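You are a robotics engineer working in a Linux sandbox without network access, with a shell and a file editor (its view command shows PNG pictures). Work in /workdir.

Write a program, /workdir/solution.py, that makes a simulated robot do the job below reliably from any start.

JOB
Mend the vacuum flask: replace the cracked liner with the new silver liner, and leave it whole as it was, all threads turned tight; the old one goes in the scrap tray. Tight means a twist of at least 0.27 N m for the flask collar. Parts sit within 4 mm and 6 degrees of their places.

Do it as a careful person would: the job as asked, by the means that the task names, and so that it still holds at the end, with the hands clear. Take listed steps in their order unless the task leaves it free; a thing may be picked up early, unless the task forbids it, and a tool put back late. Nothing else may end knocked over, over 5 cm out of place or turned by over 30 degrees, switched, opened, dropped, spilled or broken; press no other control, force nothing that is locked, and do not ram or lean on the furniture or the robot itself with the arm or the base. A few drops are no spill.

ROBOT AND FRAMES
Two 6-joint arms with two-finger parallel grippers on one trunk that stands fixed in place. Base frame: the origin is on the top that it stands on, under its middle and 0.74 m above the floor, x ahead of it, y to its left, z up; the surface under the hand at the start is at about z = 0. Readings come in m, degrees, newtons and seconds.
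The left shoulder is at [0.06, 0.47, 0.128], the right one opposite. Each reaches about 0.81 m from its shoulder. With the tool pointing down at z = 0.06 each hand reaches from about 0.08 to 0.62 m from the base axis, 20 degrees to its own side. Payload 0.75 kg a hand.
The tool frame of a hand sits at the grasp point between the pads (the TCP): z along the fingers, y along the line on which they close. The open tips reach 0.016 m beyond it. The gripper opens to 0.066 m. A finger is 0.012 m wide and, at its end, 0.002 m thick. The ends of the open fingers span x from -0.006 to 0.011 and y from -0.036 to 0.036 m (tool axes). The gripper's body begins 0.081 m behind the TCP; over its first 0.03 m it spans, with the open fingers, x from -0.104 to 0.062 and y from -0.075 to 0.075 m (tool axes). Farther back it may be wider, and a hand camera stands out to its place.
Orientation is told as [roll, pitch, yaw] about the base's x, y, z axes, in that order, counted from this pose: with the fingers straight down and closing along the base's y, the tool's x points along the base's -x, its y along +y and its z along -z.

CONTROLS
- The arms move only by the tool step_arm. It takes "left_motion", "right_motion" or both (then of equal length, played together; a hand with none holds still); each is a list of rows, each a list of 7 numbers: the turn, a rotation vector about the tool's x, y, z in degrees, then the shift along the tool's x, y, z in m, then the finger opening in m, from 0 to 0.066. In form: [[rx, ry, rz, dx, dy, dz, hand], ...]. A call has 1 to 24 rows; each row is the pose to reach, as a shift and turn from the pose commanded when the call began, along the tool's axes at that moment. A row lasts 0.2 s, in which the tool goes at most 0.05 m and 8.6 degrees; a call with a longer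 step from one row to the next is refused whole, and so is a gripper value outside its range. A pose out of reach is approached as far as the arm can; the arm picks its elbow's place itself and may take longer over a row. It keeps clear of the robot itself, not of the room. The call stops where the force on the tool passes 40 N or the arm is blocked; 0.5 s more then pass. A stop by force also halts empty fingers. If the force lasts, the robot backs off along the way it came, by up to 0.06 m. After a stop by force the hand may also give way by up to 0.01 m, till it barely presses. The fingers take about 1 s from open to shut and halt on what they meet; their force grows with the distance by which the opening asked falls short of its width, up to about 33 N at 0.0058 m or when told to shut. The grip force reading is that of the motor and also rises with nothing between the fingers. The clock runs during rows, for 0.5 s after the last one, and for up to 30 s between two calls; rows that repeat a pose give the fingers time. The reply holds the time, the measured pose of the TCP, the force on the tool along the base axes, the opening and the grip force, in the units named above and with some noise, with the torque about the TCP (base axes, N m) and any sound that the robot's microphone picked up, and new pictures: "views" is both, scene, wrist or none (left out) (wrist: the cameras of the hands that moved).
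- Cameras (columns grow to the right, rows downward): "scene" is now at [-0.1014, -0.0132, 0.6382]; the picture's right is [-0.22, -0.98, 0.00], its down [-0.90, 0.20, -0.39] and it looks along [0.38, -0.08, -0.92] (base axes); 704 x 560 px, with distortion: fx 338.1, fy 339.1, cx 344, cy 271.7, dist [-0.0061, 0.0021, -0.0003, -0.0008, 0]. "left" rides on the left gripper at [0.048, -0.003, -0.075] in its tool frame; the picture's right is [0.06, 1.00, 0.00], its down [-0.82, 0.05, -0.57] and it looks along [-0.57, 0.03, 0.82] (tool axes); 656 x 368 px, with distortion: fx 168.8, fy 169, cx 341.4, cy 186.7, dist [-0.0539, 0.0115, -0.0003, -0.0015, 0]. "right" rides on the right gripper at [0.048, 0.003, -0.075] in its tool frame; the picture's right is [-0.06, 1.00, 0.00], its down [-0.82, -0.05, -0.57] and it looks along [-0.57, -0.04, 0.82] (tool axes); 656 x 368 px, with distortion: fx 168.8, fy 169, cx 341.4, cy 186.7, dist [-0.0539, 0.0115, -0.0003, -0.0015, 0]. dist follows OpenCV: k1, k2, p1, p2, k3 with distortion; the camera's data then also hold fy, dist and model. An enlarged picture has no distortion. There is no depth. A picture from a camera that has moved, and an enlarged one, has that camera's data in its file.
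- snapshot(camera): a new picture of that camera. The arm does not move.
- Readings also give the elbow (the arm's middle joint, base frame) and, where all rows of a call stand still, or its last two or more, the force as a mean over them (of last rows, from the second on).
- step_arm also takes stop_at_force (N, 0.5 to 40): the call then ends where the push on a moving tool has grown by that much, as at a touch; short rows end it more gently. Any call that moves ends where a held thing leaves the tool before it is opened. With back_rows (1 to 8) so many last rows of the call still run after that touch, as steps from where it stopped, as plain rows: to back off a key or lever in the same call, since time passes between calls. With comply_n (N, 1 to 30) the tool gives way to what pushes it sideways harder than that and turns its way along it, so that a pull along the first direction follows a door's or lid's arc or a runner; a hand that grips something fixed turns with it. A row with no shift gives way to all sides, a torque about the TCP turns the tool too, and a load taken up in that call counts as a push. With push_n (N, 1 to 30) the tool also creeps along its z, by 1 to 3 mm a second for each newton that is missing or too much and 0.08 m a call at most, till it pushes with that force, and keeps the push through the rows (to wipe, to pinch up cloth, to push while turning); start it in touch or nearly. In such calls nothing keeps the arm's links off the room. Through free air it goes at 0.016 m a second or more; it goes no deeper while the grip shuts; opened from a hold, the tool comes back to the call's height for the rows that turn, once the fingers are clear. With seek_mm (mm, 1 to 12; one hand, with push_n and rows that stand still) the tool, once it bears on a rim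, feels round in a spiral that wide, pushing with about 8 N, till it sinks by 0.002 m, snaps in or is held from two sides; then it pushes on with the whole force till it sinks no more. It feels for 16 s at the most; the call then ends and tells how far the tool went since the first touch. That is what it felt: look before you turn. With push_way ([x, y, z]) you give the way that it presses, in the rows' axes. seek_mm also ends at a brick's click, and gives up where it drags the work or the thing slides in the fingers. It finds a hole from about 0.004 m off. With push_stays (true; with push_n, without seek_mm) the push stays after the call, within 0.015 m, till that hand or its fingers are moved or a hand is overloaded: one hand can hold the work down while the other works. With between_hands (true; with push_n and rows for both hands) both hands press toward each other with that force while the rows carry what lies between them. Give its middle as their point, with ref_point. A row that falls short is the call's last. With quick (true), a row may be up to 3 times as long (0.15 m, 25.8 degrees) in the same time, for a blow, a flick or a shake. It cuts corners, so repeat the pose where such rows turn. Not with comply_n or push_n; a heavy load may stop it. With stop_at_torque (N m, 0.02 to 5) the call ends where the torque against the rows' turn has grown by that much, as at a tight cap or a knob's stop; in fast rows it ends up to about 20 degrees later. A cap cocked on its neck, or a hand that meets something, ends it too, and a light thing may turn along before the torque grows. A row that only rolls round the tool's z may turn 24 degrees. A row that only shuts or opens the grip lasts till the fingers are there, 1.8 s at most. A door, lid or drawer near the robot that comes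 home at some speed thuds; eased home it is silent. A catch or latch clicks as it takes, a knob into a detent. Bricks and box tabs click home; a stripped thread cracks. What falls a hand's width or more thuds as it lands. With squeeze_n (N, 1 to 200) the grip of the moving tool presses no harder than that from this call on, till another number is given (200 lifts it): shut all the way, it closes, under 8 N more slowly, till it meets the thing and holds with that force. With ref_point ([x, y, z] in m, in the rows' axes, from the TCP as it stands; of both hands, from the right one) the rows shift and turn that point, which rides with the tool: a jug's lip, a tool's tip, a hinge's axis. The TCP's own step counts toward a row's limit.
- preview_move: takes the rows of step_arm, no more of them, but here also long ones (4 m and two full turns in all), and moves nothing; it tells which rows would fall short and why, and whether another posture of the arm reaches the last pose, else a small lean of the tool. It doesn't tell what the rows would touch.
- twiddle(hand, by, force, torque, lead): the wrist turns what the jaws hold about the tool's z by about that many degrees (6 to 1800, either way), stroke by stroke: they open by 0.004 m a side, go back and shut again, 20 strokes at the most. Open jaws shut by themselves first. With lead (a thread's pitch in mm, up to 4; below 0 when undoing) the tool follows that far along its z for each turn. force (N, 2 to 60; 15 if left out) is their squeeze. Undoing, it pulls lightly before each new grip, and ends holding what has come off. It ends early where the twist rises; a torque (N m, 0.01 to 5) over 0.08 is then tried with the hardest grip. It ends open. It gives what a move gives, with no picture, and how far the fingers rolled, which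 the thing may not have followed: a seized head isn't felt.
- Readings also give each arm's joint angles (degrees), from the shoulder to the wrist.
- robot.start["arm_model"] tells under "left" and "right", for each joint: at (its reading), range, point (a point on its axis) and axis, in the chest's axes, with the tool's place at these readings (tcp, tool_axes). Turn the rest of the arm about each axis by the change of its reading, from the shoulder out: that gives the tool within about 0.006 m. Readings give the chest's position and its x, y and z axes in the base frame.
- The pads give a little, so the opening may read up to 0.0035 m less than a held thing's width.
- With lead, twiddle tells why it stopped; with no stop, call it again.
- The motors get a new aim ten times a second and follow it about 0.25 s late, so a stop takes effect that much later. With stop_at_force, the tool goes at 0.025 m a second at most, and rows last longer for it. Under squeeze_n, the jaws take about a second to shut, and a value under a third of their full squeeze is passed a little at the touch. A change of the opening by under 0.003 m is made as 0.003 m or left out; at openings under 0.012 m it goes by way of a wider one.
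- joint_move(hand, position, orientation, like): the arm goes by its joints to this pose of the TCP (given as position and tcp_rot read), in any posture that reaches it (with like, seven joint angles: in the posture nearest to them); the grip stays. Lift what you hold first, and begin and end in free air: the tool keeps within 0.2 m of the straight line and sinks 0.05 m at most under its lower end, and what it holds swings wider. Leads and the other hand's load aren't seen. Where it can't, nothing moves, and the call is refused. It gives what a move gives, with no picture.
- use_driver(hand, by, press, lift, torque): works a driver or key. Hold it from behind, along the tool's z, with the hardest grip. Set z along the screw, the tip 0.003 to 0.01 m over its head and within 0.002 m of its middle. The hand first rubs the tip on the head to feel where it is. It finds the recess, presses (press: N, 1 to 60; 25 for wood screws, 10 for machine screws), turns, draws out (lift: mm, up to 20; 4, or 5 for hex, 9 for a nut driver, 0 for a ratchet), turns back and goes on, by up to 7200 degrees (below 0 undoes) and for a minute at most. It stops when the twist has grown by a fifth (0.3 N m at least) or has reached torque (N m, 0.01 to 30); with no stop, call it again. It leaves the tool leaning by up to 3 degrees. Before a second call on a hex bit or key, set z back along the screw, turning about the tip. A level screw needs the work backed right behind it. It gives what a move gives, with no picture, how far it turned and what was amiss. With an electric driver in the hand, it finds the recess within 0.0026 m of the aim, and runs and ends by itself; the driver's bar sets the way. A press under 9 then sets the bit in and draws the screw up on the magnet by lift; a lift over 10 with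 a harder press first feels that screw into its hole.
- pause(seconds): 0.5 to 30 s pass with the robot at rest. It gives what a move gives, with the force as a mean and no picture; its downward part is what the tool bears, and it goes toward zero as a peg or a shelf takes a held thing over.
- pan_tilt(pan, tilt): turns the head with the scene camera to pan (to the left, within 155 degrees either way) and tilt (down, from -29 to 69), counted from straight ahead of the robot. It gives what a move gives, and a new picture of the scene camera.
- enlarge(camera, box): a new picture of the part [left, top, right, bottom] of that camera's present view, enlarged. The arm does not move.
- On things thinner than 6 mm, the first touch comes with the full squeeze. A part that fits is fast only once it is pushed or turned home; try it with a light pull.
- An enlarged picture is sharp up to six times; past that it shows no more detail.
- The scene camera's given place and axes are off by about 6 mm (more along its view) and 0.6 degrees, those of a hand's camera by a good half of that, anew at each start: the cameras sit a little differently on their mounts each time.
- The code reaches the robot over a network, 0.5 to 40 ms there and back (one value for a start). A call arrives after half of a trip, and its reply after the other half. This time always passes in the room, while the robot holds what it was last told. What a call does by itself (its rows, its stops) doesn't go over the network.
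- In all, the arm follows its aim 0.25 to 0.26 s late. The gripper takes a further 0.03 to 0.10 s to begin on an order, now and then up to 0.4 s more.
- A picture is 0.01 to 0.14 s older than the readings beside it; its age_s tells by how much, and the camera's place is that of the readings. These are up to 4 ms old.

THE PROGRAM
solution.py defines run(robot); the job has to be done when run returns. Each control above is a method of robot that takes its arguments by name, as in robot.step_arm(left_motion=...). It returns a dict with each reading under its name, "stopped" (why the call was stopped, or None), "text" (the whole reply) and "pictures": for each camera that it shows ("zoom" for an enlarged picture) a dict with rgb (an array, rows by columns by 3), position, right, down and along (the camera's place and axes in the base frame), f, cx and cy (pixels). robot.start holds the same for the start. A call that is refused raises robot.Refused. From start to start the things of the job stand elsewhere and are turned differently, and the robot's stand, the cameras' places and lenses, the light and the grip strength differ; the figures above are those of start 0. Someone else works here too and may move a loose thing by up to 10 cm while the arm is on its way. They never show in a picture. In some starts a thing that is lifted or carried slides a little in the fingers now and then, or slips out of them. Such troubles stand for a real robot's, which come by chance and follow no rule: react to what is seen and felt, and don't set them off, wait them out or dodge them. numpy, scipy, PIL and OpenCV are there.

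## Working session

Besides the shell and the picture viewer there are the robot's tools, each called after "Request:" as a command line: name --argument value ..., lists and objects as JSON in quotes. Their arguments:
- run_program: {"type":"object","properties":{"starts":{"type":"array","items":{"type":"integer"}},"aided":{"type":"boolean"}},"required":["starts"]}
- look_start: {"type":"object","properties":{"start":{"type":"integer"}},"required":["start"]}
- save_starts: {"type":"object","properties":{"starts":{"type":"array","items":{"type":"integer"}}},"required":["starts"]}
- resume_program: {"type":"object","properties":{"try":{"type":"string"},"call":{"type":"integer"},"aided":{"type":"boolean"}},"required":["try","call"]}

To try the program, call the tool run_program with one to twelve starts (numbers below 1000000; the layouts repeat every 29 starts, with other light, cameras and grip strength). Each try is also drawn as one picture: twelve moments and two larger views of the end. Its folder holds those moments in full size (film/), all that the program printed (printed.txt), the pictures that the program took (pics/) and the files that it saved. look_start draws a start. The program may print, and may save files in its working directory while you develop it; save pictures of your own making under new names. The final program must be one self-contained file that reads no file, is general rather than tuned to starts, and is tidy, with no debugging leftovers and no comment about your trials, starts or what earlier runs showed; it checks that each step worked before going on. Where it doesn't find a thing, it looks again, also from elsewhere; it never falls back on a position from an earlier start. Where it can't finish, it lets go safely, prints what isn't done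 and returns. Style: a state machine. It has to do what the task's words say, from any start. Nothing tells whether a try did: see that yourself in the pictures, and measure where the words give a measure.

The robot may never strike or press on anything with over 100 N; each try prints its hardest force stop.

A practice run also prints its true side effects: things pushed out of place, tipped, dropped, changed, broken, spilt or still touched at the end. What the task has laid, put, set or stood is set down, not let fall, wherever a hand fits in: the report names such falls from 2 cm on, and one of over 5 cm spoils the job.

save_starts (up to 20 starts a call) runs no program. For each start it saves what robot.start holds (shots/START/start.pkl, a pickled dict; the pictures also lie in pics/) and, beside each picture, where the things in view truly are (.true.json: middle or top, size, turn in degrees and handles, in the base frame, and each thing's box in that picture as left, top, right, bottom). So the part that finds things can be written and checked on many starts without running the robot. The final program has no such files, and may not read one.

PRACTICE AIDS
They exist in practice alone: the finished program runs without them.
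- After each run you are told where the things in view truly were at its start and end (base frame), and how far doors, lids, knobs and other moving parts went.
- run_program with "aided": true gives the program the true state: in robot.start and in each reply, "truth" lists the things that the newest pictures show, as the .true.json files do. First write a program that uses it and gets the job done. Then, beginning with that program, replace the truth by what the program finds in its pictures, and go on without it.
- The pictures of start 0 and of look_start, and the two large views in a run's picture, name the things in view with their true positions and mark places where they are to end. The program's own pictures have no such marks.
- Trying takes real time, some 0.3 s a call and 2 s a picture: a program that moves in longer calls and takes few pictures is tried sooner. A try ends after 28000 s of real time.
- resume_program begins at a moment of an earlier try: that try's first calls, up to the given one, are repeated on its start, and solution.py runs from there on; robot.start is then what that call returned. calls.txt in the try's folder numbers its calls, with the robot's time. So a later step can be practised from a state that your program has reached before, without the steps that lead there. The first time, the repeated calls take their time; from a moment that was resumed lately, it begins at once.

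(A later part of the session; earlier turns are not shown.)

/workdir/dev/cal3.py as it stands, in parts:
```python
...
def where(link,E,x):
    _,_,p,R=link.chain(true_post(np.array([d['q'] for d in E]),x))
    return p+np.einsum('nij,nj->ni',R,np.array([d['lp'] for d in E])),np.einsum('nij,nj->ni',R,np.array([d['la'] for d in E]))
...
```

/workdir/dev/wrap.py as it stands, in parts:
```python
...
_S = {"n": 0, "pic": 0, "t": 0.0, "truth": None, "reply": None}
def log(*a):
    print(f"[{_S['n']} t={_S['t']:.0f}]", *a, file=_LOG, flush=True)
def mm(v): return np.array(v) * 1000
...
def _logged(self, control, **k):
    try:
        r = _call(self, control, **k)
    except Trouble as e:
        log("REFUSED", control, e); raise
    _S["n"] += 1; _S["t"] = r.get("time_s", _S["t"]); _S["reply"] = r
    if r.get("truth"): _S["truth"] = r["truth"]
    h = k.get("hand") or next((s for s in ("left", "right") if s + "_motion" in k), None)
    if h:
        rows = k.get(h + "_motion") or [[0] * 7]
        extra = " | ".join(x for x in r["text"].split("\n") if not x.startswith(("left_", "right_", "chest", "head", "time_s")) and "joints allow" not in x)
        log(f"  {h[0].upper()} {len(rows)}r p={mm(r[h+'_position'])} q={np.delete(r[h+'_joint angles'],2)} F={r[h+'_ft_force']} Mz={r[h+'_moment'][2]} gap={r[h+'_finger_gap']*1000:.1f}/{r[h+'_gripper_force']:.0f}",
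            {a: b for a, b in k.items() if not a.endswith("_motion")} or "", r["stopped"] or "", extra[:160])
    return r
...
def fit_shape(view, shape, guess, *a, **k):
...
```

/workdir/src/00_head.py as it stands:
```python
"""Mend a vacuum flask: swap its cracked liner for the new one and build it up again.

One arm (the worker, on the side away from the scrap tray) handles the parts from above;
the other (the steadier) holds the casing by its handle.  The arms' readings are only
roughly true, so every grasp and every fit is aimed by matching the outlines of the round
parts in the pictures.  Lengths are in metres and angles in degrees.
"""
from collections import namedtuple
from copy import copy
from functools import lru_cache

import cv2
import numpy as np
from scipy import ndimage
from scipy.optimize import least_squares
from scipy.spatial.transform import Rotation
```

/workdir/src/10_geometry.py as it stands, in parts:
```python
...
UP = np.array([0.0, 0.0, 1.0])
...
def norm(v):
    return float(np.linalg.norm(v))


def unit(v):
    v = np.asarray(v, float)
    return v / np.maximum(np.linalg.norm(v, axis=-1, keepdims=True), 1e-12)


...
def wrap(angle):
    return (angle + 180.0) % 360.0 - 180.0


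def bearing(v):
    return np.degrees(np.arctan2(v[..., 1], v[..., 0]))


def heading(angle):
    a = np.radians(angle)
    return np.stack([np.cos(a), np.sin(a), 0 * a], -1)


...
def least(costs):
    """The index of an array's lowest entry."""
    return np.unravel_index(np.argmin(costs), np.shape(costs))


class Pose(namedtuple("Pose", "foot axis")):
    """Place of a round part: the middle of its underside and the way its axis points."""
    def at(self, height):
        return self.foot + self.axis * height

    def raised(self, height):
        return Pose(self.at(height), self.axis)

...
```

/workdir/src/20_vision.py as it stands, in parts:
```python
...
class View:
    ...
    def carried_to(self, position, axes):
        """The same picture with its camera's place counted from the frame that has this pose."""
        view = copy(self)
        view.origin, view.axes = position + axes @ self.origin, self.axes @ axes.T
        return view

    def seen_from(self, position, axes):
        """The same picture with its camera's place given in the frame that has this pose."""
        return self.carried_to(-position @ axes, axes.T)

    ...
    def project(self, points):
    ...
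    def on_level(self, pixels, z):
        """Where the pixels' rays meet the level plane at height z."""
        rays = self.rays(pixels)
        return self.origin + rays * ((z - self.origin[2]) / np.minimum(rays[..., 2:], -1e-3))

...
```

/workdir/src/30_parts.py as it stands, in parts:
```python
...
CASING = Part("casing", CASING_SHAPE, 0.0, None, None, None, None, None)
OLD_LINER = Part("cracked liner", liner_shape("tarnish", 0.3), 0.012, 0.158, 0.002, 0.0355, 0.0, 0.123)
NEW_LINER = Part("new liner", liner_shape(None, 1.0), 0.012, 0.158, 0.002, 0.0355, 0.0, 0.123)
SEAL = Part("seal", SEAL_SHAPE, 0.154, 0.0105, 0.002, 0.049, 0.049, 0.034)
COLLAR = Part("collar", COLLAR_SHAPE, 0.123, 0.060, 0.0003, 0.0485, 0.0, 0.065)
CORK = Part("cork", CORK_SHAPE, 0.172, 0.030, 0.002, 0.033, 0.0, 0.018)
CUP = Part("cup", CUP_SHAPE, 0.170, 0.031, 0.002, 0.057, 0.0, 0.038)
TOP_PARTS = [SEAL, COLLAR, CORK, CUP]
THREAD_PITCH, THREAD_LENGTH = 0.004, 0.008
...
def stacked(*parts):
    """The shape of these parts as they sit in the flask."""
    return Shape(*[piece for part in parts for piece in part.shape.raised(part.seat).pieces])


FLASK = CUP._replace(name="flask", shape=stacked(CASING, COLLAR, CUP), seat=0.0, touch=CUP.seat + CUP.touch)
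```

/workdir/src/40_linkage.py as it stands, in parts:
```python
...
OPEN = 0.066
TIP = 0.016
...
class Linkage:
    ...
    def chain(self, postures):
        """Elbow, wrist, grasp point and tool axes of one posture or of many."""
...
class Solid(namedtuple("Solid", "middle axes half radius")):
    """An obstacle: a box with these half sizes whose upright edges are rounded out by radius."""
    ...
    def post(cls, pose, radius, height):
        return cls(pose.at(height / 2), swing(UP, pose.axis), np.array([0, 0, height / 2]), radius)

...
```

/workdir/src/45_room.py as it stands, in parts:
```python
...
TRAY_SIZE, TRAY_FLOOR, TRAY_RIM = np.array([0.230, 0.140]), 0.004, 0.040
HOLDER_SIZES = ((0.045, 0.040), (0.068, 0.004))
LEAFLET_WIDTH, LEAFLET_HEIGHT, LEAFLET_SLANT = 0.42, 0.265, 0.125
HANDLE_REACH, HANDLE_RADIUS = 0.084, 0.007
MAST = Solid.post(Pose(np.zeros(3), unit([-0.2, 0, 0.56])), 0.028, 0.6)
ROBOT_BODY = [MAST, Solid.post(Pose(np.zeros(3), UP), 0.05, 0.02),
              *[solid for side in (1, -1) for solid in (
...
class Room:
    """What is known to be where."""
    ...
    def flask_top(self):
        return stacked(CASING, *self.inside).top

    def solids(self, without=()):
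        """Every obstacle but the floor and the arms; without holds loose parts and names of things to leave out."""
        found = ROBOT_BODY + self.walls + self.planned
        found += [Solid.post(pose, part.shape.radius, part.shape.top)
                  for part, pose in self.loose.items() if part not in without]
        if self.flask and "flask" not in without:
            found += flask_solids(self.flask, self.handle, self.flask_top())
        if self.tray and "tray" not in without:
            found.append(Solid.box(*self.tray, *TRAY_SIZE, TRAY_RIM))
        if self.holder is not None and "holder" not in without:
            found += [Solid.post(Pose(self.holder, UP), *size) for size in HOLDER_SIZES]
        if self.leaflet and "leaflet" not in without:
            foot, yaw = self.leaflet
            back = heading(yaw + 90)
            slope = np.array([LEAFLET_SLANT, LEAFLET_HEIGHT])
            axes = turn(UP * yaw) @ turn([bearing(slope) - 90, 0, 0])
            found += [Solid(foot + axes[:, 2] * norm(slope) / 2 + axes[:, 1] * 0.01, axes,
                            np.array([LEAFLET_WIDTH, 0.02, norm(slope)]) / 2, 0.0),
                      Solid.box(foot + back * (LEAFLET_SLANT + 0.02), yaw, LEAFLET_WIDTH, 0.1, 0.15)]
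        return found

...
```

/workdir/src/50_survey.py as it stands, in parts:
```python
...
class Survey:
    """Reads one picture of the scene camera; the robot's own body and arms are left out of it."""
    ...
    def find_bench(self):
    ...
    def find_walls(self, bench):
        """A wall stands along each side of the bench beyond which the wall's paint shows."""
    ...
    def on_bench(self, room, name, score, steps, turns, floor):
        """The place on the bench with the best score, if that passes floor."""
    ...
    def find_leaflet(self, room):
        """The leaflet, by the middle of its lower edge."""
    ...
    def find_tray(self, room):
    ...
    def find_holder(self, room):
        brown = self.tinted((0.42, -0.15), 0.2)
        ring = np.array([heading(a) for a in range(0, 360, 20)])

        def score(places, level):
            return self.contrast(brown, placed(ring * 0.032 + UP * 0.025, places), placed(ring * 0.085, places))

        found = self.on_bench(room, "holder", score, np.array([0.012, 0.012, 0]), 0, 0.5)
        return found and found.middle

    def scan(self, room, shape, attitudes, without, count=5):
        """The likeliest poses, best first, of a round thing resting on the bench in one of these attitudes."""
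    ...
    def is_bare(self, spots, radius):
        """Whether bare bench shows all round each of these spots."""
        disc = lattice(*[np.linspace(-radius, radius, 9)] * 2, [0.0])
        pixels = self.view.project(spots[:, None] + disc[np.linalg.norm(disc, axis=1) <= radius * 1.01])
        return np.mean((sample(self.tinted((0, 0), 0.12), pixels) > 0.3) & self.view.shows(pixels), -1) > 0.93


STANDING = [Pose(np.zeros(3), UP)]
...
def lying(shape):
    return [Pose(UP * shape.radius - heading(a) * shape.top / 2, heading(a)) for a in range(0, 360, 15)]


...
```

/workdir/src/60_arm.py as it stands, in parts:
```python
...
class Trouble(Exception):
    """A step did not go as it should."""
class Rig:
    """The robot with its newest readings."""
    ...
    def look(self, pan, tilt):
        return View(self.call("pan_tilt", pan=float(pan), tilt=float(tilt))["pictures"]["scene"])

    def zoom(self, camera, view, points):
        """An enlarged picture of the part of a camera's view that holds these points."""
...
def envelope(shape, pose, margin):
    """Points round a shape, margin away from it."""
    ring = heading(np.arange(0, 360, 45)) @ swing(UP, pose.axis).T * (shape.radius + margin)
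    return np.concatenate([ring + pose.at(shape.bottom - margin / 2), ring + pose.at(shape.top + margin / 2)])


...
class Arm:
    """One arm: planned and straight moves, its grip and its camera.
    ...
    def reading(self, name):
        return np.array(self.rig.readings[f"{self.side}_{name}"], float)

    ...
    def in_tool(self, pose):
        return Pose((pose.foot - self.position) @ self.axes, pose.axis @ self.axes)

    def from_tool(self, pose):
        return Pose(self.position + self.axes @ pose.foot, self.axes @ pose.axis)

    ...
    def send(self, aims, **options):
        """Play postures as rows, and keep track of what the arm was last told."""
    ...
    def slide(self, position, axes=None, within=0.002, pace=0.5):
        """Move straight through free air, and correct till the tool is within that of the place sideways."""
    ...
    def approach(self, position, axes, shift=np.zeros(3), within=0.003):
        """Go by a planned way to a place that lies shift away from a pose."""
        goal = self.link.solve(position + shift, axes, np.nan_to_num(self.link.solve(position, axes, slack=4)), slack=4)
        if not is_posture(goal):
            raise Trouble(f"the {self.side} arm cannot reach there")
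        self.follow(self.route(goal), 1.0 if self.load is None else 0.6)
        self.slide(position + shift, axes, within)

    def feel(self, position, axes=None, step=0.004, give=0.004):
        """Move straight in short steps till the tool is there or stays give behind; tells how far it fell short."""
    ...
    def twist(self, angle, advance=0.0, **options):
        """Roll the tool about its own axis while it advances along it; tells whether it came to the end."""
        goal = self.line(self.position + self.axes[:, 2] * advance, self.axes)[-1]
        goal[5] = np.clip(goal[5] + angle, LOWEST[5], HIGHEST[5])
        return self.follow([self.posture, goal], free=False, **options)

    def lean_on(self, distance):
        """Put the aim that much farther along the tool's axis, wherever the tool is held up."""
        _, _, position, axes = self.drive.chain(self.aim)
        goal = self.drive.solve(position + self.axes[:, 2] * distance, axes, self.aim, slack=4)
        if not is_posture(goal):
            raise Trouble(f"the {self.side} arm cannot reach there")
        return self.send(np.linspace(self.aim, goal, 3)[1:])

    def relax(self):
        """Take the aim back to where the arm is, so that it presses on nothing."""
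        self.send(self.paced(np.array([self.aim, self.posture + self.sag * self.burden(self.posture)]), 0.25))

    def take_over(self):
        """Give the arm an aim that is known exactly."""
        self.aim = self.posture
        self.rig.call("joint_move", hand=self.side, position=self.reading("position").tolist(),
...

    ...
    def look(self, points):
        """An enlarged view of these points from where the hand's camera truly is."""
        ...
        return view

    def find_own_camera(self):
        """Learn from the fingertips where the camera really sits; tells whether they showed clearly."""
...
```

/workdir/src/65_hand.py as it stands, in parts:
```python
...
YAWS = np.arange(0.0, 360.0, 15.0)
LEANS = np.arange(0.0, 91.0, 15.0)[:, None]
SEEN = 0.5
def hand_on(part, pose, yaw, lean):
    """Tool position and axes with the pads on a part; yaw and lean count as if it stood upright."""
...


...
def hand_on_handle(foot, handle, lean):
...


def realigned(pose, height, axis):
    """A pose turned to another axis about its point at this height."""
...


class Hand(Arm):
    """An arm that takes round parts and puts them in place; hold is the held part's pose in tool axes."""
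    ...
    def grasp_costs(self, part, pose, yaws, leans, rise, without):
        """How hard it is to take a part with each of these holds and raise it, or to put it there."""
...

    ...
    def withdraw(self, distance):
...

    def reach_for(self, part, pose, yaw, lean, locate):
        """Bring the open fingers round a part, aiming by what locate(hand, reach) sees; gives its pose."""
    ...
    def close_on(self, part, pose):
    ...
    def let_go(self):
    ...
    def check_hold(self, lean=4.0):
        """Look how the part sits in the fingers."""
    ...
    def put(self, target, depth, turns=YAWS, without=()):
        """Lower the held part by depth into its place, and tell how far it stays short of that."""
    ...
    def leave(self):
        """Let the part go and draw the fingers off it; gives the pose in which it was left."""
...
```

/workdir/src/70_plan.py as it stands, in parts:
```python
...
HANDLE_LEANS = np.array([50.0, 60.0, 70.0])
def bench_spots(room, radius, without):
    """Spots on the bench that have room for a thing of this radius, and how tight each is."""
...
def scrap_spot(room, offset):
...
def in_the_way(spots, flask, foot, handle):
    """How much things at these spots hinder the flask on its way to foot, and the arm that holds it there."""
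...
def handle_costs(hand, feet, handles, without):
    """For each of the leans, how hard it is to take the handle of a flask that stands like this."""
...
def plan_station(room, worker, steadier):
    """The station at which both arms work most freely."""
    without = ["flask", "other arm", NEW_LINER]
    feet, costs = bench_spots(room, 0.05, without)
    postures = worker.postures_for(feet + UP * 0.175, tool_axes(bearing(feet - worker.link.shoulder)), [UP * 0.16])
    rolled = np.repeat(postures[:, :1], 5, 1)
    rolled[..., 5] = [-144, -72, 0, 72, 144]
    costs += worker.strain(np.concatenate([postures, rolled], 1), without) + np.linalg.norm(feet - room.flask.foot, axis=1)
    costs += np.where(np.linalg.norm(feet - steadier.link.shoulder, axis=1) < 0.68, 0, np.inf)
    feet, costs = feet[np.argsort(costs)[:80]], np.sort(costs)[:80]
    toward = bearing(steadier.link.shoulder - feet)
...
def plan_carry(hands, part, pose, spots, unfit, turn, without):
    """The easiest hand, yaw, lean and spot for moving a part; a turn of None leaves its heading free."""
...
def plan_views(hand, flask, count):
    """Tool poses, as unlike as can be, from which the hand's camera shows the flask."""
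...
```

```bash
cd /workdir
cat > src/80_job.py <<'E'


# --------------------------------------------------------------------------------------
# The job
# --------------------------------------------------------------------------------------

class State(Enum):
    SURVEY = "find everything on the bench"
    CALIBRATE = "learn the arms' errors"
    PLAN = "choose where to work"
    MOVE_LINER = "stand the new liner where it is handy"
    BRING_FLASK = "bring the flask to the work place"
    STEADY = "take the flask's handle"
    TAKE_OFF = "take the topmost part off"
    SCRAP = "put the cracked liner in the scrap tray"
    PUT_ON = "put the next part in"
    RETURN_FLASK = "put the flask back"
    CHECK = "check the result"
    RECOVER = "free the hands"
    GIVE_UP = "stop safely"
    DONE = "done"


class Job:
    """The state machine.  Each state's method does one checked step and gives the next state."""
    MOST_TROUBLES = 12
    TIGHT_READING = 0.7

    def __init__(self, robot):
        self.rig, self.room = Rig(robot), Room()
        self.hands = left, right = [Hand(self.rig, side, self.room) for side in ("left", "right")]
        left.other, right.other = right, left
        self.worker = self.steadier = self.station = self.home = self.scene = None
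        self.calibrated, self.steadying, self.scrapped, self.returned = [], False, False, False
        self.liner_moves = self.troubles = 0

    def run(self):
        state = State.SURVEY
        for hand in self.hands:
            hand.take_over()
        while state is not State.DONE:
            try:
                state = getattr(self, state.name.lower())()
            except Trouble as trouble:
                print(f"Could not {state.value}: {trouble}.")
                self.troubles += 1
                state = State.RECOVER if self.troubles < self.MOST_TROUBLES else State.GIVE_UP

    def next_step(self):
        """The state that follows from what is known to be where."""
        room = self.room
        if len(self.calibrated) < 2:
            return State.CALIBRATE
        if self.station is None:
            return State.PLAN
        if OLD_LINER in room.inside and CUP in room.inside and not self.steadying:
            if self.liner_moves < 3 and self.liner_is_awkward():
                return State.MOVE_LINER
            if norm(room.flask.foot - self.station.foot) > 0.02 or abs(wrap(room.handle - self.station.handle)) > 12:
                return State.BRING_FLASK
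        if not self.scrapped and len(room.inside) <= 1:
            return State.SCRAP
        if self.scrapped and CUP in room.inside:
            return State.CHECK if self.returned else State.RETURN_FLASK
        if not self.steadying:
            return State.STEADY
        return State.PUT_ON if self.scrapped else State.TAKE_OFF

    # ---- states

    def survey(self):
        room = self.room
        for hand in self.hands:
            if not (self.steadying and hand is self.steadier):
                hand.rest()
        missing = ["flask", *(part for part in (NEW_LINER, OLD_LINER, *TOP_PARTS) if part not in room.inside)]
        for pan, tilt in ((0, 69), (30, 62), (-30, 62)):
            self.scene = scene = Survey(self.rig.look(pan, tilt), self.hands)
            room.bench = room.bench or scene.find_bench()
            if room.bench is None:
                continue
            room.walls = room.walls or scene.find_walls(room.bench)
            room.leaflet = scene.find_leaflet(room) or room.leaflet
            room.tray = scene.find_tray(room) or room.tray
            room.holder = scene.find_holder(room) or room.holder
            missing = [thing for thing in missing if not (self.find_flask() if thing == "flask" else self.find_part(thing))]
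            if room.tray and not missing:
                break
        else:
            raise Trouble("not all is to be seen")
        if self.worker is None:
            self.steadier, self.worker = self.hands if room.tray.middle[1] > 0 else self.hands[::-1]
        return self.next_step()

    def calibrate(self):
        room = self.room
        hand = self.steadier if self.calibrated else self.worker
        hand.other.rest()
        if not hand.find_own_camera():
            raise Trouble(f"the {hand.side} fingertips do not show clearly")
        place, sightings, handles = room.flask.foot, [], []
        for position, axes in plan_views(hand, room.flask, 4):
            hand.approach(position, axes, within=0.01)
            view, fit = self.fit_in_flask(hand, (CASING, COLLAR, CUP), 0.03, 5.0, 0.012, margin=0.055)
            sightings.append((hand.posture, hand.in_tool(fit.pose)))
            handles.append((view.seen_from(hand.position, hand.axes), *sightings[-1]))
            if hand.calibrate(sightings, place) > 1.8:
                raise Trouble("the looks at the flask do not agree")
            room.flask = realigned(hand.from_tool(sightings[-1][1]), FLASK.touch, UP)
        found = []
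        for view, posture, pose in handles:
            position, axes = hand.link.chain(posture)[2:]
            pose = Pose(position + axes @ pose.foot, axes @ pose.axis)
            found.append(find_handle(view.carried_to(position, axes), pose, [(FLASK.shape, pose)]))
        handle, clearness = max(found, key=lambda entry: entry[1])
        if clearness > 0.15:
            room.handle = handle
        self.calibrated.append(hand)
        hand.rest()
        return self.next_step()

    def plan(self):
        self.station = plan_station(self.room, self.worker, self.steadier)
        self.home = self.home or (self.room.flask.foot, self.room.handle)
        return self.next_step()

    def move_liner(self):
        self.liner_moves += 1
        spots, unfit = self.free_spots(NEW_LINER)
        hand, yaw, lean, spot = plan_carry(self.hands, NEW_LINER, self.room.loose[NEW_LINER], spots, unfit, None,
                                           [NEW_LINER, "other arm"])
        hand.other.rest()
        self.fetch(hand, NEW_LINER, yaw, lean)
        self.set_down(hand, spot)
        return self.next_step()

    def bring_flask(self):
        self.carry_flask(self.station.foot, self.station.handle)
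        return self.next_step()

    def steady(self):
        room, hand = self.room, self.steadier
        self.worker.rest()
        costs = handle_costs(hand, room.flask.foot, np.array(room.handle), ["flask"])
        if not np.isfinite(costs.min()):
            raise Trouble("the handle is out of reach")
        lean = HANDLE_LEANS[np.argmin(costs)]
        position, axes = hand_on_handle(room.flask.foot, room.handle, lean)
        hand.approach(position, axes, -0.06 * axes[:, 2])
        for reach in (0.02, 0.008):
            view = self.see_flask(hand, reach)
            handle, clearness = find_handle(view, room.flask, [(CASING.shape, room.flask)])
            if clearness < 0.15:
                raise Trouble("the handle does not show")
            room.handle = handle
            position, axes = hand_on_handle(room.flask.foot, handle, lean)
            hand.slide(position - 0.045 * axes[:, 2], axes, within=0.001)
        hand.slide(position, axes, within=0.001, pace=0.25)
        if not 0.007 < hand.grip(0.0) < 0.017:
            hand.grip(OPEN)
            raise Trouble("the fingers did not close on the handle")
        self.steadying = True
        return self.next_step()

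    def take_off(self):
        hand, part = self.worker, self.room.inside[-1]
        spots, unfit = self.free_spots(part)
        self.draw_out(hand, part, LEANS[:1])
        self.set_down(hand, spots[np.argmin(unfit)])
        return self.next_step()

    def scrap(self):
        room, hand = self.room, self.steadier
        self.worker.rest()
        self.let_handle_go()
        self.draw_out(hand, OLD_LINER, LEANS[:5])
        spot = scrap_spot(room, self.station.scrap)
        if hand.put(spot, TRAY_RIM, without=["tray"]) > 0.008:
            raise Trouble("the cracked liner does not come down on the tray's floor")
        room.loose[OLD_LINER] = realigned(hand.leave(), 0.0, UP)
        self.scrapped = True
        return self.next_step()

    def put_on(self):
        room, hand = self.room, self.worker
        part = [NEW_LINER, *TOP_PARTS][len(room.inside)]
        pose = room.flask.raised(part.seat)
        yaw, _ = self.best_hold(hand, part, pose, LEANS[:1], part.depth + 0.02, ["flask"])
        position, axes = hand_on(part, pose, yaw, 0.0)
        hand.approach(position, axes, UP * (room.flask_top() + 0.035 - position[2]))
        self.see_flask(hand, 0.02)
        seat = (self.see_liner(hand, 0.006) if part is SEAL else room.flask).raised(part.seat)
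        self.fetch(hand, part, *self.best_hold(hand, part, room.loose[part], LEANS[:1], 0.05, [part]))
        rest = THREAD_LENGTH if part is COLLAR else 0.0
        turn_to_yaw = yaw - bearing(-hand.axes[:, 0])
        short = hand.put(seat.raised(rest), part.depth - rest, [turn_to_yaw], ["flask"])
        if short > 0.006:
            hand.feel(hand.position + seat.axis * (part.depth + 0.01 - short), step=0.008, give=0.01)
            raise Trouble(f"the {part.name} does not go in")
        room.inside.append(part)
        if part is COLLAR:
            self.screw_on()
        hand.leave()
        if part is CUP:
            self.press_cup()
        return self.next_step()

    def return_flask(self):
        self.worker.rest()
        self.let_handle_go()
        self.carry_flask(*self.home)
        self.returned = True
        return self.next_step()

    def check(self):
        for hand in self.hands:
            hand.rest()
        print("The flask is mended.")
        return State.DONE

    def recover(self):
        return State.GIVE_UP

    def give_up(self):
        print("Not done.")
        return State.DONE

    # ---- finding things with the scene camera

    def closer_look(self, shape, guess, lean):
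        """Fit a shape that rests on the bench in an enlarged picture; gives the view, and the fit moved onto the bench."""
        view = self.rig.zoom("scene", self.scene.view, envelope(shape, guess, 0.05))
        view.cast = self.scene.view.cast
        fit = fit_shape(view, shape, guess, 0.015, lean, 0.01)
        return view, fit

    def onto_bench(self, shape, pose, like):
        middle = self.scene.view.on_level(self.scene.view.project(pose.at(shape.top / 2)), like.at(shape.top / 2)[2])
        axis = unit(pose.axis * [1, 1, 0]) if abs(like.axis[2]) < 0.5 else like.axis
        return Pose(middle - axis * shape.top / 2, axis)

    def find_flask(self):
        room = self.room
        shape = stacked(CASING, *(part for part in room.inside if part in TOP_PARTS))
        for guess in self.scene.scan(room, shape, STANDING, ["flask"], 3):
            view, fit = self.closer_look(shape, guess, 1.0)
            if fit.support > SEEN:
                room.flask = self.onto_bench(shape, fit.pose, guess)
                handle, clearness = find_handle(view, fit.pose, [(shape, fit.pose)])
                room.handle = handle if clearness > 0.15 else bearing(room.flask.foot - view.origin)
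                return True
        return False

    def find_part(self, part):
        room, shape = self.room, part.shape
        for attitudes, lean, enough in ((STANDING, 1.0, 0.7), (lying(shape), 6.0, 0.6)):
            for guess in self.scene.scan(room, shape, attitudes, [part, "tray"], 4):
                _, fit = self.closer_look(shape, guess, lean)
                if fit.support > enough:
                    room.loose[part] = self.onto_bench(shape, fit.pose, guess)
                    return True
        return False

    # ---- seeing things with a hand's camera

    def fit_in_flask(self, hand, parts, reach, lean, rise, margin=0.0):
        """Fit some of the flask's parts together; the pose is told as that of the flask's foot."""
        room, shape = self.room, stacked(*parts)
        others = [part for part in (CASING, *room.inside) if part not in parts]
        view = hand.look(envelope(shape, room.flask, max(reach + 0.006, margin)))
        fit = fit_shape(view, shape, room.flask, reach, lean, rise,
                        blockers=[(stacked(*others), room.flask)] if others and COLLAR not in parts else ())
        if fit.support < SEEN:
            raise Trouble(f"the {parts[-1].name} is not where it should be")
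        return view, fit

    def see_flask(self, hand, reach):
        inside = self.room.inside
        parts = (CASING, COLLAR, inside[-1]) if CORK in inside else (CASING, COLLAR) if COLLAR in inside else (CASING,)
        view, fit = self.fit_in_flask(hand, parts, reach, 1.0, 0.003)
        self.room.flask = fit.pose
        return view

    def see_liner(self, hand, reach):
        _, fit = self.fit_in_flask(hand, tuple(self.room.inside), reach, 1.0, 0.003)
        return realigned(fit.pose, SEAL.seat + 0.02, self.room.flask.axis)

    def locate(self, part, hand, reach):
        """Look where a part is, loose or topmost in the flask."""
        room = self.room
        if part in room.loose:
            guess = room.loose[part]
            fit = fit_shape(hand.look(envelope(part.shape, guess, reach + 0.006)), part.shape, guess, reach,
                            1.5 if guess.tilt < 10 else 5.0, 0.003 + reach / 3)
            if fit.support < SEEN:
                raise Trouble(f"the {part.name} is not where it should be")
            room.loose[part] = realigned(fit.pose, part.touch, UP) if guess.tilt < 10 else fit.pose
            return room.loose[part]
        if part is COLLAR:
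            _, fit = self.fit_in_flask(hand, (COLLAR,), min(reach, 0.012), 2.0, 0.007)
            return realigned(fit.pose.raised(part.seat), part.touch, room.flask.axis)
        if part in (FLASK, CUP, CORK) or reach > 0.01:
            self.see_flask(hand, reach)
        return (room.flask if part in (FLASK, CUP, CORK) else self.see_liner(hand, 0.006)).raised(part.seat)

    # ---- moving things

    def free_spots(self, part):
        """Spots where the worker can stand a part out of the way, and how unfit each is."""
        room, station = self.room, self.station
        spots, unfit = bench_spots(room, part.shape.radius, [part])
        reach = np.linalg.norm((spots - self.worker.link.shoulder)[:, :2], axis=1)
        unfit += (in_the_way(spots, room.flask.foot, station.foot, station.handle) + np.linalg.norm(spots - station.foot, axis=1)
                  + 10 * np.abs(reach - np.clip(reach, 0.24, 0.42)) + ~self.scene.is_bare(spots, part.shape.radius + 0.01))
        spots, unfit = spots[np.argsort(unfit)[:40]], np.sort(unfit)[:40]
        unfit += np.sort(self.worker.grasp_costs(part, Pose(spots[:, None], UP), YAWS[::2], 0.0, 0.06, [part]))[:, 3]
        if not np.isfinite(unfit.min()):
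            raise Trouble(f"there is no room for the {part.name}")
        return spots, unfit

    def liner_is_awkward(self):
        room, pose = self.room, self.room.loose[NEW_LINER]
        return (pose.tilt > 10 or in_the_way(pose.foot, room.flask.foot, self.station.foot, self.station.handle) > 0.3
                or self.worker.grasp_costs(NEW_LINER, pose, YAWS, 0.0, 0.06, [NEW_LINER, "other arm"]).min() > 0.8)

    @staticmethod
    def best_hold(hand, part, pose, leans, rise, without):
        yaws = bearing(pose.axis) + YAWS
        costs = hand.grasp_costs(part, pose, yaws, leans, rise, without)
        if not np.isfinite(costs.min()):
            raise Trouble(f"the {hand.side} arm cannot get at the {part.name}")
        lean, yaw = least(costs)
        return yaws[yaw], leans[lean, 0]

    def fetch(self, hand, part, yaw, lean):
        """Pick a loose part up from the bench."""
        room = self.room
        hand.close_on(part, hand.reach_for(part, room.loose[part], yaw, lean, partial(self.locate, part)))
        del room.loose[part]
        hand.slide(hand.position + UP * 0.015, within=0.003, pace=0.25)
        hand.check_hold()

    def set_down(self, hand, spot):
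        part = hand.part
        if hand.put(Pose(spot, UP), 0.0) > 0.006:
            raise Trouble(f"the {part.name} does not come down on the bench")
        self.room.loose[part] = realigned(hand.leave(), 0.0, UP)

    def draw_out(self, hand, part, leans):
        """Take the topmost part off the flask."""
        room = self.room
        pose = room.flask.raised(part.seat)
        yaw, lean = self.best_hold(hand, part, Pose(pose.foot, UP), leans, part.depth + 0.025, ["flask"])
        pose = hand.reach_for(part, pose, yaw, lean, partial(self.locate, part))
        if part is COLLAR:
            self.unscrew()
        else:
            hand.close_on(part, pose)
        clear = hand.position + room.flask.axis * (part.depth + 0.012)
        room.inside.remove(part)
        hand.feel(clear, step=0.008, give=0.03)
        hand.check_hold()

    def carry_flask(self, foot, handle):
        room = self.room
        hand, yaw, lean, _ = plan_carry(self.hands, FLASK, Pose(room.flask.foot, UP), foot[None], np.zeros(1),
                                        handle - room.handle, ["flask", "other arm"])
        hand.other.rest()
        pose = hand.reach_for(FLASK, room.flask, yaw, lean, partial(self.locate, FLASK))
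        hand.close_on(FLASK, pose)
        grip = [pose.foot + heading(room.handle) * reach + UP * height for reach, height in HANDLE_BALLS]
        hand.load = np.concatenate([hand.load, np.c_[(grip - hand.position) @ hand.axes, [0.016] * len(grip)]])
        room.flask = None
        hand.slide(hand.position + UP * 0.02, within=0.003, pace=0.25)
        hand.check_hold()
        if hand.put(Pose(foot, UP), 0.0, [handle - room.handle]) > 0.006:
            raise Trouble("the flask does not come down on the bench")
        room.flask, room.handle = realigned(hand.leave(), 0.0, UP), handle

    def let_handle_go(self):
        if self.steadying:
            self.steadier.let_go()
            self.steadying = False
            self.steadier.withdraw(0.06)

    # ---- the collar and the cup

    def grip_collar(self, spin):
        """Roll the open fingers round the collar to this wrist reading and grip it; gives its height over its seat."""
        hand = self.worker
        hand.let_go()
        hand.twist(spin - hand.posture[5])
        pose = self.locate(COLLAR, hand, 0.008)
        position, axes = hand_on(COLLAR, pose, bearing(-hand.axes[:, 0]), 0.0)
        hand.slide(position, axes, within=0.0008)
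        hand.close_on(COLLAR, pose)
        return np.dot(pose.foot - self.room.flask.foot, pose.axis) - COLLAR.seat

    def unscrew(self):
        stroke = 320.0
        rise = THREAD_PITCH * stroke / 360
        for _ in range(6):
            height = self.grip_collar(stroke / 2)
            self.worker.twist(-stroke, -rise)
            if height + rise > THREAD_LENGTH + 0.0012:
                return
        raise Trouble("the collar does not come undone")

    def screw_on(self):
        hand, end = self.worker, 160.0
        for _ in range(7):
            stroke = end - hand.posture[5]
            seated = not hand.twist(stroke, THREAD_PITCH * stroke / 360, stop_at_torque=0.3)
            height = self.grip_collar(-60.0 if seated else -end)
            if seated and height < 0.0015:
                break
        else:
            raise Trouble("the collar does not run down its thread")
        for _ in range(20):
            hand.send(hand.aim[None] + [0, 0, 0, 0, 0, 3.0])
            if hand.reading("moment") @ -hand.axes[:, 2] >= self.TIGHT_READING:
                return
        raise Trouble("the collar does not come tight")

    def press_cup(self):
        hand = self.worker
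        hand.grip(0.02)
        top = self.room.flask.at(FLASK.shape.top) - hand.axes @ [0.003, 0, TIP]
        hand.slide(top + UP * 0.006, within=0.002)
        idle = hand.reading("ft_force")[2]
        for _ in range(16):
            reply = hand.lean_on(0.003)
            if "snap" in reply["text"] or hand.reading("ft_force")[2] - idle > 28:
                break
        hand.relax()
        hand.feel(top + UP * 0.02, step=0.02, give=0.02)
        hand.grip(OPEN)


def run(robot):
    Job(robot).run()
E
python3 - <<'E'
def sub(p,a,b,n=1):
    s=open(p).read(); assert a in s,(p,a); open(p,'w').write(s.replace(a,b))
sub('/workdir/src/00_head.py',"from functools import lru_cache","from enum import Enum\nfrom functools import lru_cache, partial")
r='/workdir/src/45_room.py'
sub(r,"HANDLE_REACH, HANDLE_RADIUS = 0.084, 0.007\n","HANDLE_REACH, HANDLE_RADIUS = 0.084, 0.007\nHANDLE_BALLS = ((0.055, 0.043), (0.076, 0.046), (0.078, 0.075), (0.076, 0.102), (0.055, 0.104))\n")
sub(r,'''if self.holder is not None and "holder" not in without:
            found += [Solid.post(Pose(self.holder, UP), *size) for size in HOLDER_SIZES]''','''if self.holder and "holder" not in without:
            found += [Solid.post(Pose(self.holder.middle, UP), *size) for size in HOLDER_SIZES]''')
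s='/workdir/src/50_survey.py'
sub(s,'''        found = self.on_bench(room, "holder", score, np.array([0.012, 0.012, 0]), 0, 0.5)
        return found and found.middle''','''        return self.on_bench(room, "holder", score, np.array([0.012, 0.012, 0]), 0, 0.5)''')
E
cat >> dev/wrap.py <<'E'
_STEPS = []
def _state(name):
    f = getattr(Job, name)
    def g(self, *a):
        log(f"== {name.upper()} inside={[p.name for p in self.room.inside]}" + (f" station={mm(self.station.foot)} {self.station.handle:.0f}" if self.station and name == "bring_flask" else ""))
        if name != "next_step":
            try: pickle.dump(_snapshot(self), open(f"job{_S['n']:04d}.pkl", "wb"))
            except Exception as e: log("nosnap", e)
        try:
            return f(self, *a)
        except Trouble as e:
            log("!! TROUBLE", e); raise
    setattr(Job, name, g)
def _snapshot(job):
    return None
for _n in State:
    if _n is not State.DONE: _state(_n.name.lower())
def _note(cls, name, fmt):
    f = getattr(cls, name)
    def g(self, *a, **k):
        r = f(self, *a, **k)
        log(f" > {name}", fmt(self, a, r)); return r
    setattr(cls, name, g)
_note(Arm, "calibrate", lambda s, a, r: f"{r:.2f} {s.link.offsets}")
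_note(Arm, "feel", lambda s, a, r: f"short {r*1000:.1f} off {mm(s.position - a[0])}")
_note(Hand, "check_hold", lambda s, a, r: f"{s.part.name} touch@{mm(s.hold.at(s.part.touch))} tilt {np.degrees(s.hold.axis[:2])}")
_note(Hand, "put", lambda s, a, r: f"short {r*1000:.1f} target {mm(a[0].foot)}")
_note(Job, "grip_collar", lambda s, a, r: f"height {r*1000:.1f}")
_fh = find_handle
def find_handle(*a):
    r = _fh(*a); log("  handle %.0f q=%.2f" % r); return r
_run = run
def run(robot):
    t0 = time.process_time()
    try: _run(robot)
    except Exception: log(traceback.format_exc()); print("EXC", traceback.format_exc()[-300:])
    log("cpu", round(time.process_time() - t0))
E
dev/build.sh dev
```

```text
2023 solution.py
```

Request:
run_program --starts '[9]' --aided true

```text
start 9: the program ran to its end; ended at 365 s after 205 calls; force stops 0; side effects: vf seal is still touched; vf case is still touched; picture: runs/034_start9/film.png
truly, at the start (base frame, m): flask casing middle [0.196, -0.123, 0.068], turned -92.0 degrees; new silver liner middle [0.027, -0.218, 0.088], turned 73.0 degrees; flask collar middle [0.197, -0.098, 0.157], turned -92.0 degrees; flask cup middle [0.197, -0.098, 0.194], turned -92.0 degrees; scrap top [0.033, 0.193, 0.004], turned -92.0 degrees; liner holder middle [0.152, -0.3, 0.02], turned -90.0 degrees; leaflet middle [0.402, -0.03, 0.133], turned -79.0 degrees
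truly, at the end (base frame, m): flask casing middle [0.175, -0.1, 0.068], turned 63.0 degrees; new silver liner middle [0.027, -0.218, 0.088], turned 73.0 degrees; rubber seal middle [0.164, -0.124, 0.19], turned 63.0 degrees; cork middle [0.298, -0.379, 0.018], turned 29.0 degrees; flask collar middle [0.419, -0.358, 0.034], turned -137.0 degrees; flask cup middle [0.299, -0.278, 0.024], turned 44.0 degrees; cracked liner middle [0.164, -0.123, 0.1], turned 63.0 degrees; scrap top [0.033, 0.193, 0.004], turned -92.0 degrees; leaflet middle [0.402, -0.03, 0.133], turned -79.0 degrees; liner holder middle [0.152, -0.3, 0.02], turned -90.0 degrees; scrap tray middle [0.033, 0.193, 0.02], turned -92.0 degrees
Could not take the topmost part off: the right arm was stopped: stopped in row 4 (right hand): the held thing left the tool; the commanded pose is now the measured one.
Not done.
```

```bash
cd /workdir; wc -l src/*.py | tr '\n' ' '; cat > dev/lg.sh <<'E'
#!/bin/bash
# lg.sh RUN [from to] : condensed log; with a range, every line of those calls
f=/workdir/runs/$1/log.txt
if [ -z "$2" ]; then grep -v -E '^\[[0-9]+ t=[0-9]+\]   [LR] [0-9]+r' $f | sed -E 's/ t=[0-9]+\]/]/; s/cream\+red/cas/; s/ +/ /g; s/\[ /[/g' | cut -c1-150
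else awk -v a=$2 -v b=$3 '{n=substr($1,2)+0} n>=a&&n<=b' $f | sed -E 's/cream\+red/cas/; s/ +/ /g; s/\[ /[/g' | cut -c1-${4:-170}; fi
E
chmod +x dev/lg.sh; dev/lg.sh 034_start9
```

```text
   18 src/00_head.py    91 src/10_geometry.py   365 src/20_vision.py    41 src/25_fingers.py    46 src/30_parts.py    94 src/40_linkage.py    73 src/45_room.py   193 src/50_survey.py   352 src/60_arm.py   130 src/65_hand.py    99 src/70_plan.py   441 src/80_job.py  1943 total [2] == SURVEY inside=['cracked liner', 'seal', 'collar', 'cork', 'cup']
[6] fit#1 cas+orange+cream+cork+red top=[201.4 -100.3 211.2] d=[4.4 -1.3 -5.8] ax=[-0.7 0.3] sup=0.75 sc=0.70
[6] handle 267 q=0.82
[7] fit#2 None top=[31. -221.1 171.3] d=[-2. -2.1 -4.7] ax=[-0.5 0.3] sup=0.84 sc=0.72
[7] == CALIBRATE inside=['cracked liner', 'seal', 'collar', 'cork', 'cup']
[10] fit#3 cas+cream+red top=[196.8 -100.1 215.2] d=[-2.6 -0.3 -1.8] ax=[0.5 0.8] sup=0.81 sc=0.74
[10] > calibrate 0.15 [-0.1 -0.2 -0.1 -0.2 -0.6 0. ]
[12] fit#4 cas+cream+red top=[197.2 -99.8 219.6] d=[-2.2 -1.9 2.6] ax=[-1.4 -1.2] sup=0.85 sc=0.73
[12] > calibrate 0.88 [-0.1 -0.2 0.2 -0.2 -1. 2.2]
[14] fit#5 cas+cream+red top=[200.3 -98.2 217.7] d=[1.2 -0.2 -0.3] ax=[-0. -0.4] sup=0.90 sc=0.75
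[14] > calibrate 0.89 [-0.1 -0.3 0.3 -0.3 -0.9 2.2]
[16] fit#6 cas+cream+red top=[200.2 -98. 217.3] d=[0.6 0.4 0.1] ax=[-0.2 -0.1] sup=0.71 sc=0.66
[16] > calibrate 0.87 [-0.1 -0.3 0.3 -0.2 -0.9 2.2]
[16] handle 267 q=0.26
[16] handle 198 q=0.08
[16] handle 268 q=0.29
[16] handle 267 q=0.28
[17] == CALIBRATE inside=['cracked liner', 'seal', 'collar', 'cork', 'cup']
[20] fit#7 cas+cream+red top=[200.6 -91.5 217.5] d=[0.6 6.3 0.4] ax=[5.6 1.4] sup=0.83 sc=0.78
[20] > calibrate 0.62 [-0.6 0.4 -0.2 2.6 -0.6 4.9]
[22] fit#8 cas+cream+red top=[202.4 -95.1 221. ] d=[1.1 -0.6 3.9] ax=[-0.1 1.1] sup=0.95 sc=0.85
[22] > calibrate 0.67 [-0.8 0.2 0.2 3.5 -0.9 3.7]
[24] fit#9 cas+cream+red top=[201.3 -94.4 217.5] d=[-0.5 -0.3 0.4] ax=[0.3 0.3] sup=0.85 sc=0.79
[24] > calibrate 0.67 [-0.8 0.3 0.1 3.6 -0.9 3.6]
[27] fit#10 cas+cream+red top=[202.5 -94.5 217.5] d=[0.7 0. 0.5] ax=[0. -0.1] sup=0.84 sc=0.74
[27] > calibrate 0.64 [-0.8 0.3 0.1 3.6 -0.9 3.6]
[27] handle 27 q=0.13
[27] handle 117 q=0.07
[27] handle 266 q=0.04
[27] handle 42 q=0.06
[28] == PLAN inside=['cracked liner', 'seal', 'collar', 'cork', 'cup']
[28] == BRING_FLASK inside=['cracked liner', 'seal', 'collar', 'cork', 'cup'] station=[160. -120. 0.] 60
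[30] fit#11 cas+cream+red top=[201.2 -98.2 215.8] d=[-1.1 -3.7 -1.5] ax=[-0.2 -0.1] sup=0.91 sc=0.80
[33] fit#12 cas+cream+red top=[201.2 -98. 215.9] d=[0.1 0.2 0.1] ax=[-0.2 -0.1] sup=0.94 sc=0.85
[41] > feel short -1.0 off [0.2 0. -1. ]
[44] fit#13 cas+cream+red top=[201.3 -96.9 230.9] d=[-0. 0.5 0.8] ax=[0.1 0.9] sup=0.95 sc=0.84
[44] > check_hold flask touch@[2.2 0.3 6. ] tilt [-0.1 0.3]
[46] fit#14 cas+cream+red top=[159.6 -120.2 233.7] d=[-0.6 -0.7 -0.2] ax=[0.3 0.5] sup=0.82 sc=0.73
[46] > check_hold flask touch@[2. 1.3 6.2] tilt [-0.1 0.4]
[49] > feel short 1.1 off [0.3 -0.5 1.2]
[49] > put short -0.8 target [160. -120. 0.]
[56] > feel short -0.6 off [-0. -0. 0.6]
[56] == STEADY inside=['cracked liner', 'seal', 'collar', 'cork', 'cup']
[60] fit#15 cas+cream+red top=[162.9 -116.2 217. ] d=[2.2 4.5 0.8] ax=[0.1 0.3] sup=0.83 sc=0.68
[60] handle 60 q=0.95
[62] fit#16 cas+cream+red top=[163.1 -116.1 217.2] d=[0.1 0.1 0.3] ax=[0.1 0.3] sup=0.83 sc=0.69
[62] handle 60 q=0.93
[64] == TAKE_OFF inside=['cracked liner', 'seal', 'collar', 'cork', 'cup']
[66] fit#17 cas+cream+red top=[161.6 -119. 215.5] d=[-1.5 -2.9 -1.7] ax=[-0. -0.] sup=0.83 sc=0.77
[68] fit#18 cas+cream+red top=[161.6 -119.2 216. ] d=[-0. -0.2 0.5] ax=[-0.1 -0.1] sup=0.82 sc=0.76
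[73] > feel short 2.3 off [-0.1 0.3 2.3]
[81] > feel short 1.4 off [0.5 -0.8 -1.4]
[82] fit#19 red top=[161.4 -120.7 265.3] d=[-0.5 -0.6 0.7] ax=[-0.6 -0.5] sup=0.55 sc=0.58
[82] > check_hold cup touch@[2.3 0.8 9.1] tilt [0.4 0.4]
[85] fit#20 red top=[301.1 -279.8 68.4] d=[0.1 0. 0. ] ax=[0.7 0. ] sup=0.83 sc=0.80
[85] > check_hold cup touch@[2.3 0.9 9.1] tilt [-0.1 0.1]
[90] > feel short 2.2 off [0.9 0.8 2.2]
[90] > put short 0.2 target [300. -280. 0.]
[97] > feel short 2.2 off [-0.1 0.2 -2.2]
[97] == TAKE_OFF inside=['cracked liner', 'seal', 'collar', 'cork']
[99] fit#21 cas+cream+cork top=[161.3 -120.3 206.4] d=[-0.3 -1.1 -0.6] ax=[0.2 -0. ] sup=0.85 sc=0.80
[101] fit#22 cas+cream+cork top=[161.5 -120.6 207. ] d=[0.2 -0.3 0.6] ax=[0.1 -0. ] sup=0.84 sc=0.79
[105] > feel short -0.0 off [1. 0.1 -0. ]
[110] > feel short 0.4 off [0.2 0.4 -0.4]
[111] fit#23 cork top=[160.4 -119.7 236.6] d=[-1.4 0.4 -0. ] ax=[-0.4 -0.8] sup=0.93 sc=0.75
[111] > check_hold cork touch@[2.3 1.2 7.7] tilt [0.8 0.4]
[114] fit#24 cork top=[302.6 -380.5 58. ] d=[0. 0.2 0.2] ax=[0.1 0.5] sup=0.95 sc=0.88
[114] > check_hold cork touch@[2.3 1.3 7.5] tilt [0.1 0.6]
[119] > feel short 1.7 off [0.1 0.3 1.7]
[119] > put short -0.3 target [300. -380. 0.]
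[125] > feel short 2.1 off [-0.9 -0.3 -2.1]
[125] == TAKE_OFF inside=['cracked liner', 'seal', 'collar']
[127] fit#25 cream top=[160.8 -120.9 189.1] d=[-0.6 -0.4 0.1] ax=[0.1 -0. ] sup=0.79 sc=0.80
[129] fit#26 cream top=[160.8 -121.2 189. ] d=[-0.6 -0.7 -0. ] ax=[0.2 -0. ] sup=0.75 sc=0.79
[133] > feel short 1.1 off [0.2 -0. 1.1]
[138] fit#27 cream top=[162.7 -122.8 188.6] d=[1.3 -2.3 -0.4] ax=[-0.1 0.1] sup=0.72 sc=0.72
[144] > grip_collar height -0.4
[151] fit#28 cream top=[165.9 -124.8 192.1] d=[4.5 -4.3 3.1] ax=[0. 0.2] sup=0.79 sc=0.71
[153] > grip_collar height 3.1
[160] fit#29 cream top=[167.3 -124.9 195.4] d=[5.9 -4.4 6.4] ax=[-0.1 0.1] sup=0.77 sc=0.67
[162] > grip_collar height 6.4
[174] > feel short 1.1 off [-0.1 0.1 -1.1]
[175] fit#30 cream top=[168.1 -125.5 276.1] d=[1. -0.7 0.1] ax=[0.5 0.2] sup=0.74 sc=0.70
[175] > check_hold collar touch@[-0.3 0.8 7.2] tilt [0.2 0.2]
[178] fit#31 cream top=[420.6 -361.2 86.6] d=[-0.1 -0.4 -0.7] ax=[-0.2 0.6] sup=0.75 sc=0.80
[178] > check_hold collar touch@[-0.2 1.2 7.9] tilt [0.1 -0.2]
[184] > feel short 0.5 off [-0.3 -0. 0.4]
[184] > put short -1.6 target [420. -360. 0.]
[190] > feel short 0.5 off [-0.6 0.1 -0.5]
[190] == TAKE_OFF inside=['cracked liner', 'seal']
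[192] fit#32 cas top=[166.5 -125.5 134.1] d=[5.2 -5. 0. ] ax=[0.2 0.1] sup=0.74 sc=0.63
[193] fit#33 tarnish+orange top=[166.5 -125.3 187.4] d=[-0.2 0.2 0.3] ax=[1.3 0.6] sup=0.61 sc=0.67
[195] fit#34 tarnish+orange top=[166.6 -125.1 187.5] d=[-0.1 0.3 0.4] ax=[1.3 0.2] sup=0.65 sc=0.67
[200] > feel short 1.4 off [0.5 -0.6 1.4]
[205] !! TROUBLE the right arm was stopped: stopped in row 4 (right hand): the held thing left the tool; the commanded pose is now the measured one
[205] == RECOVER inside=['cracked liner']
[205] == GIVE_UP inside=['cracked liner']
[205] cpu 41
```

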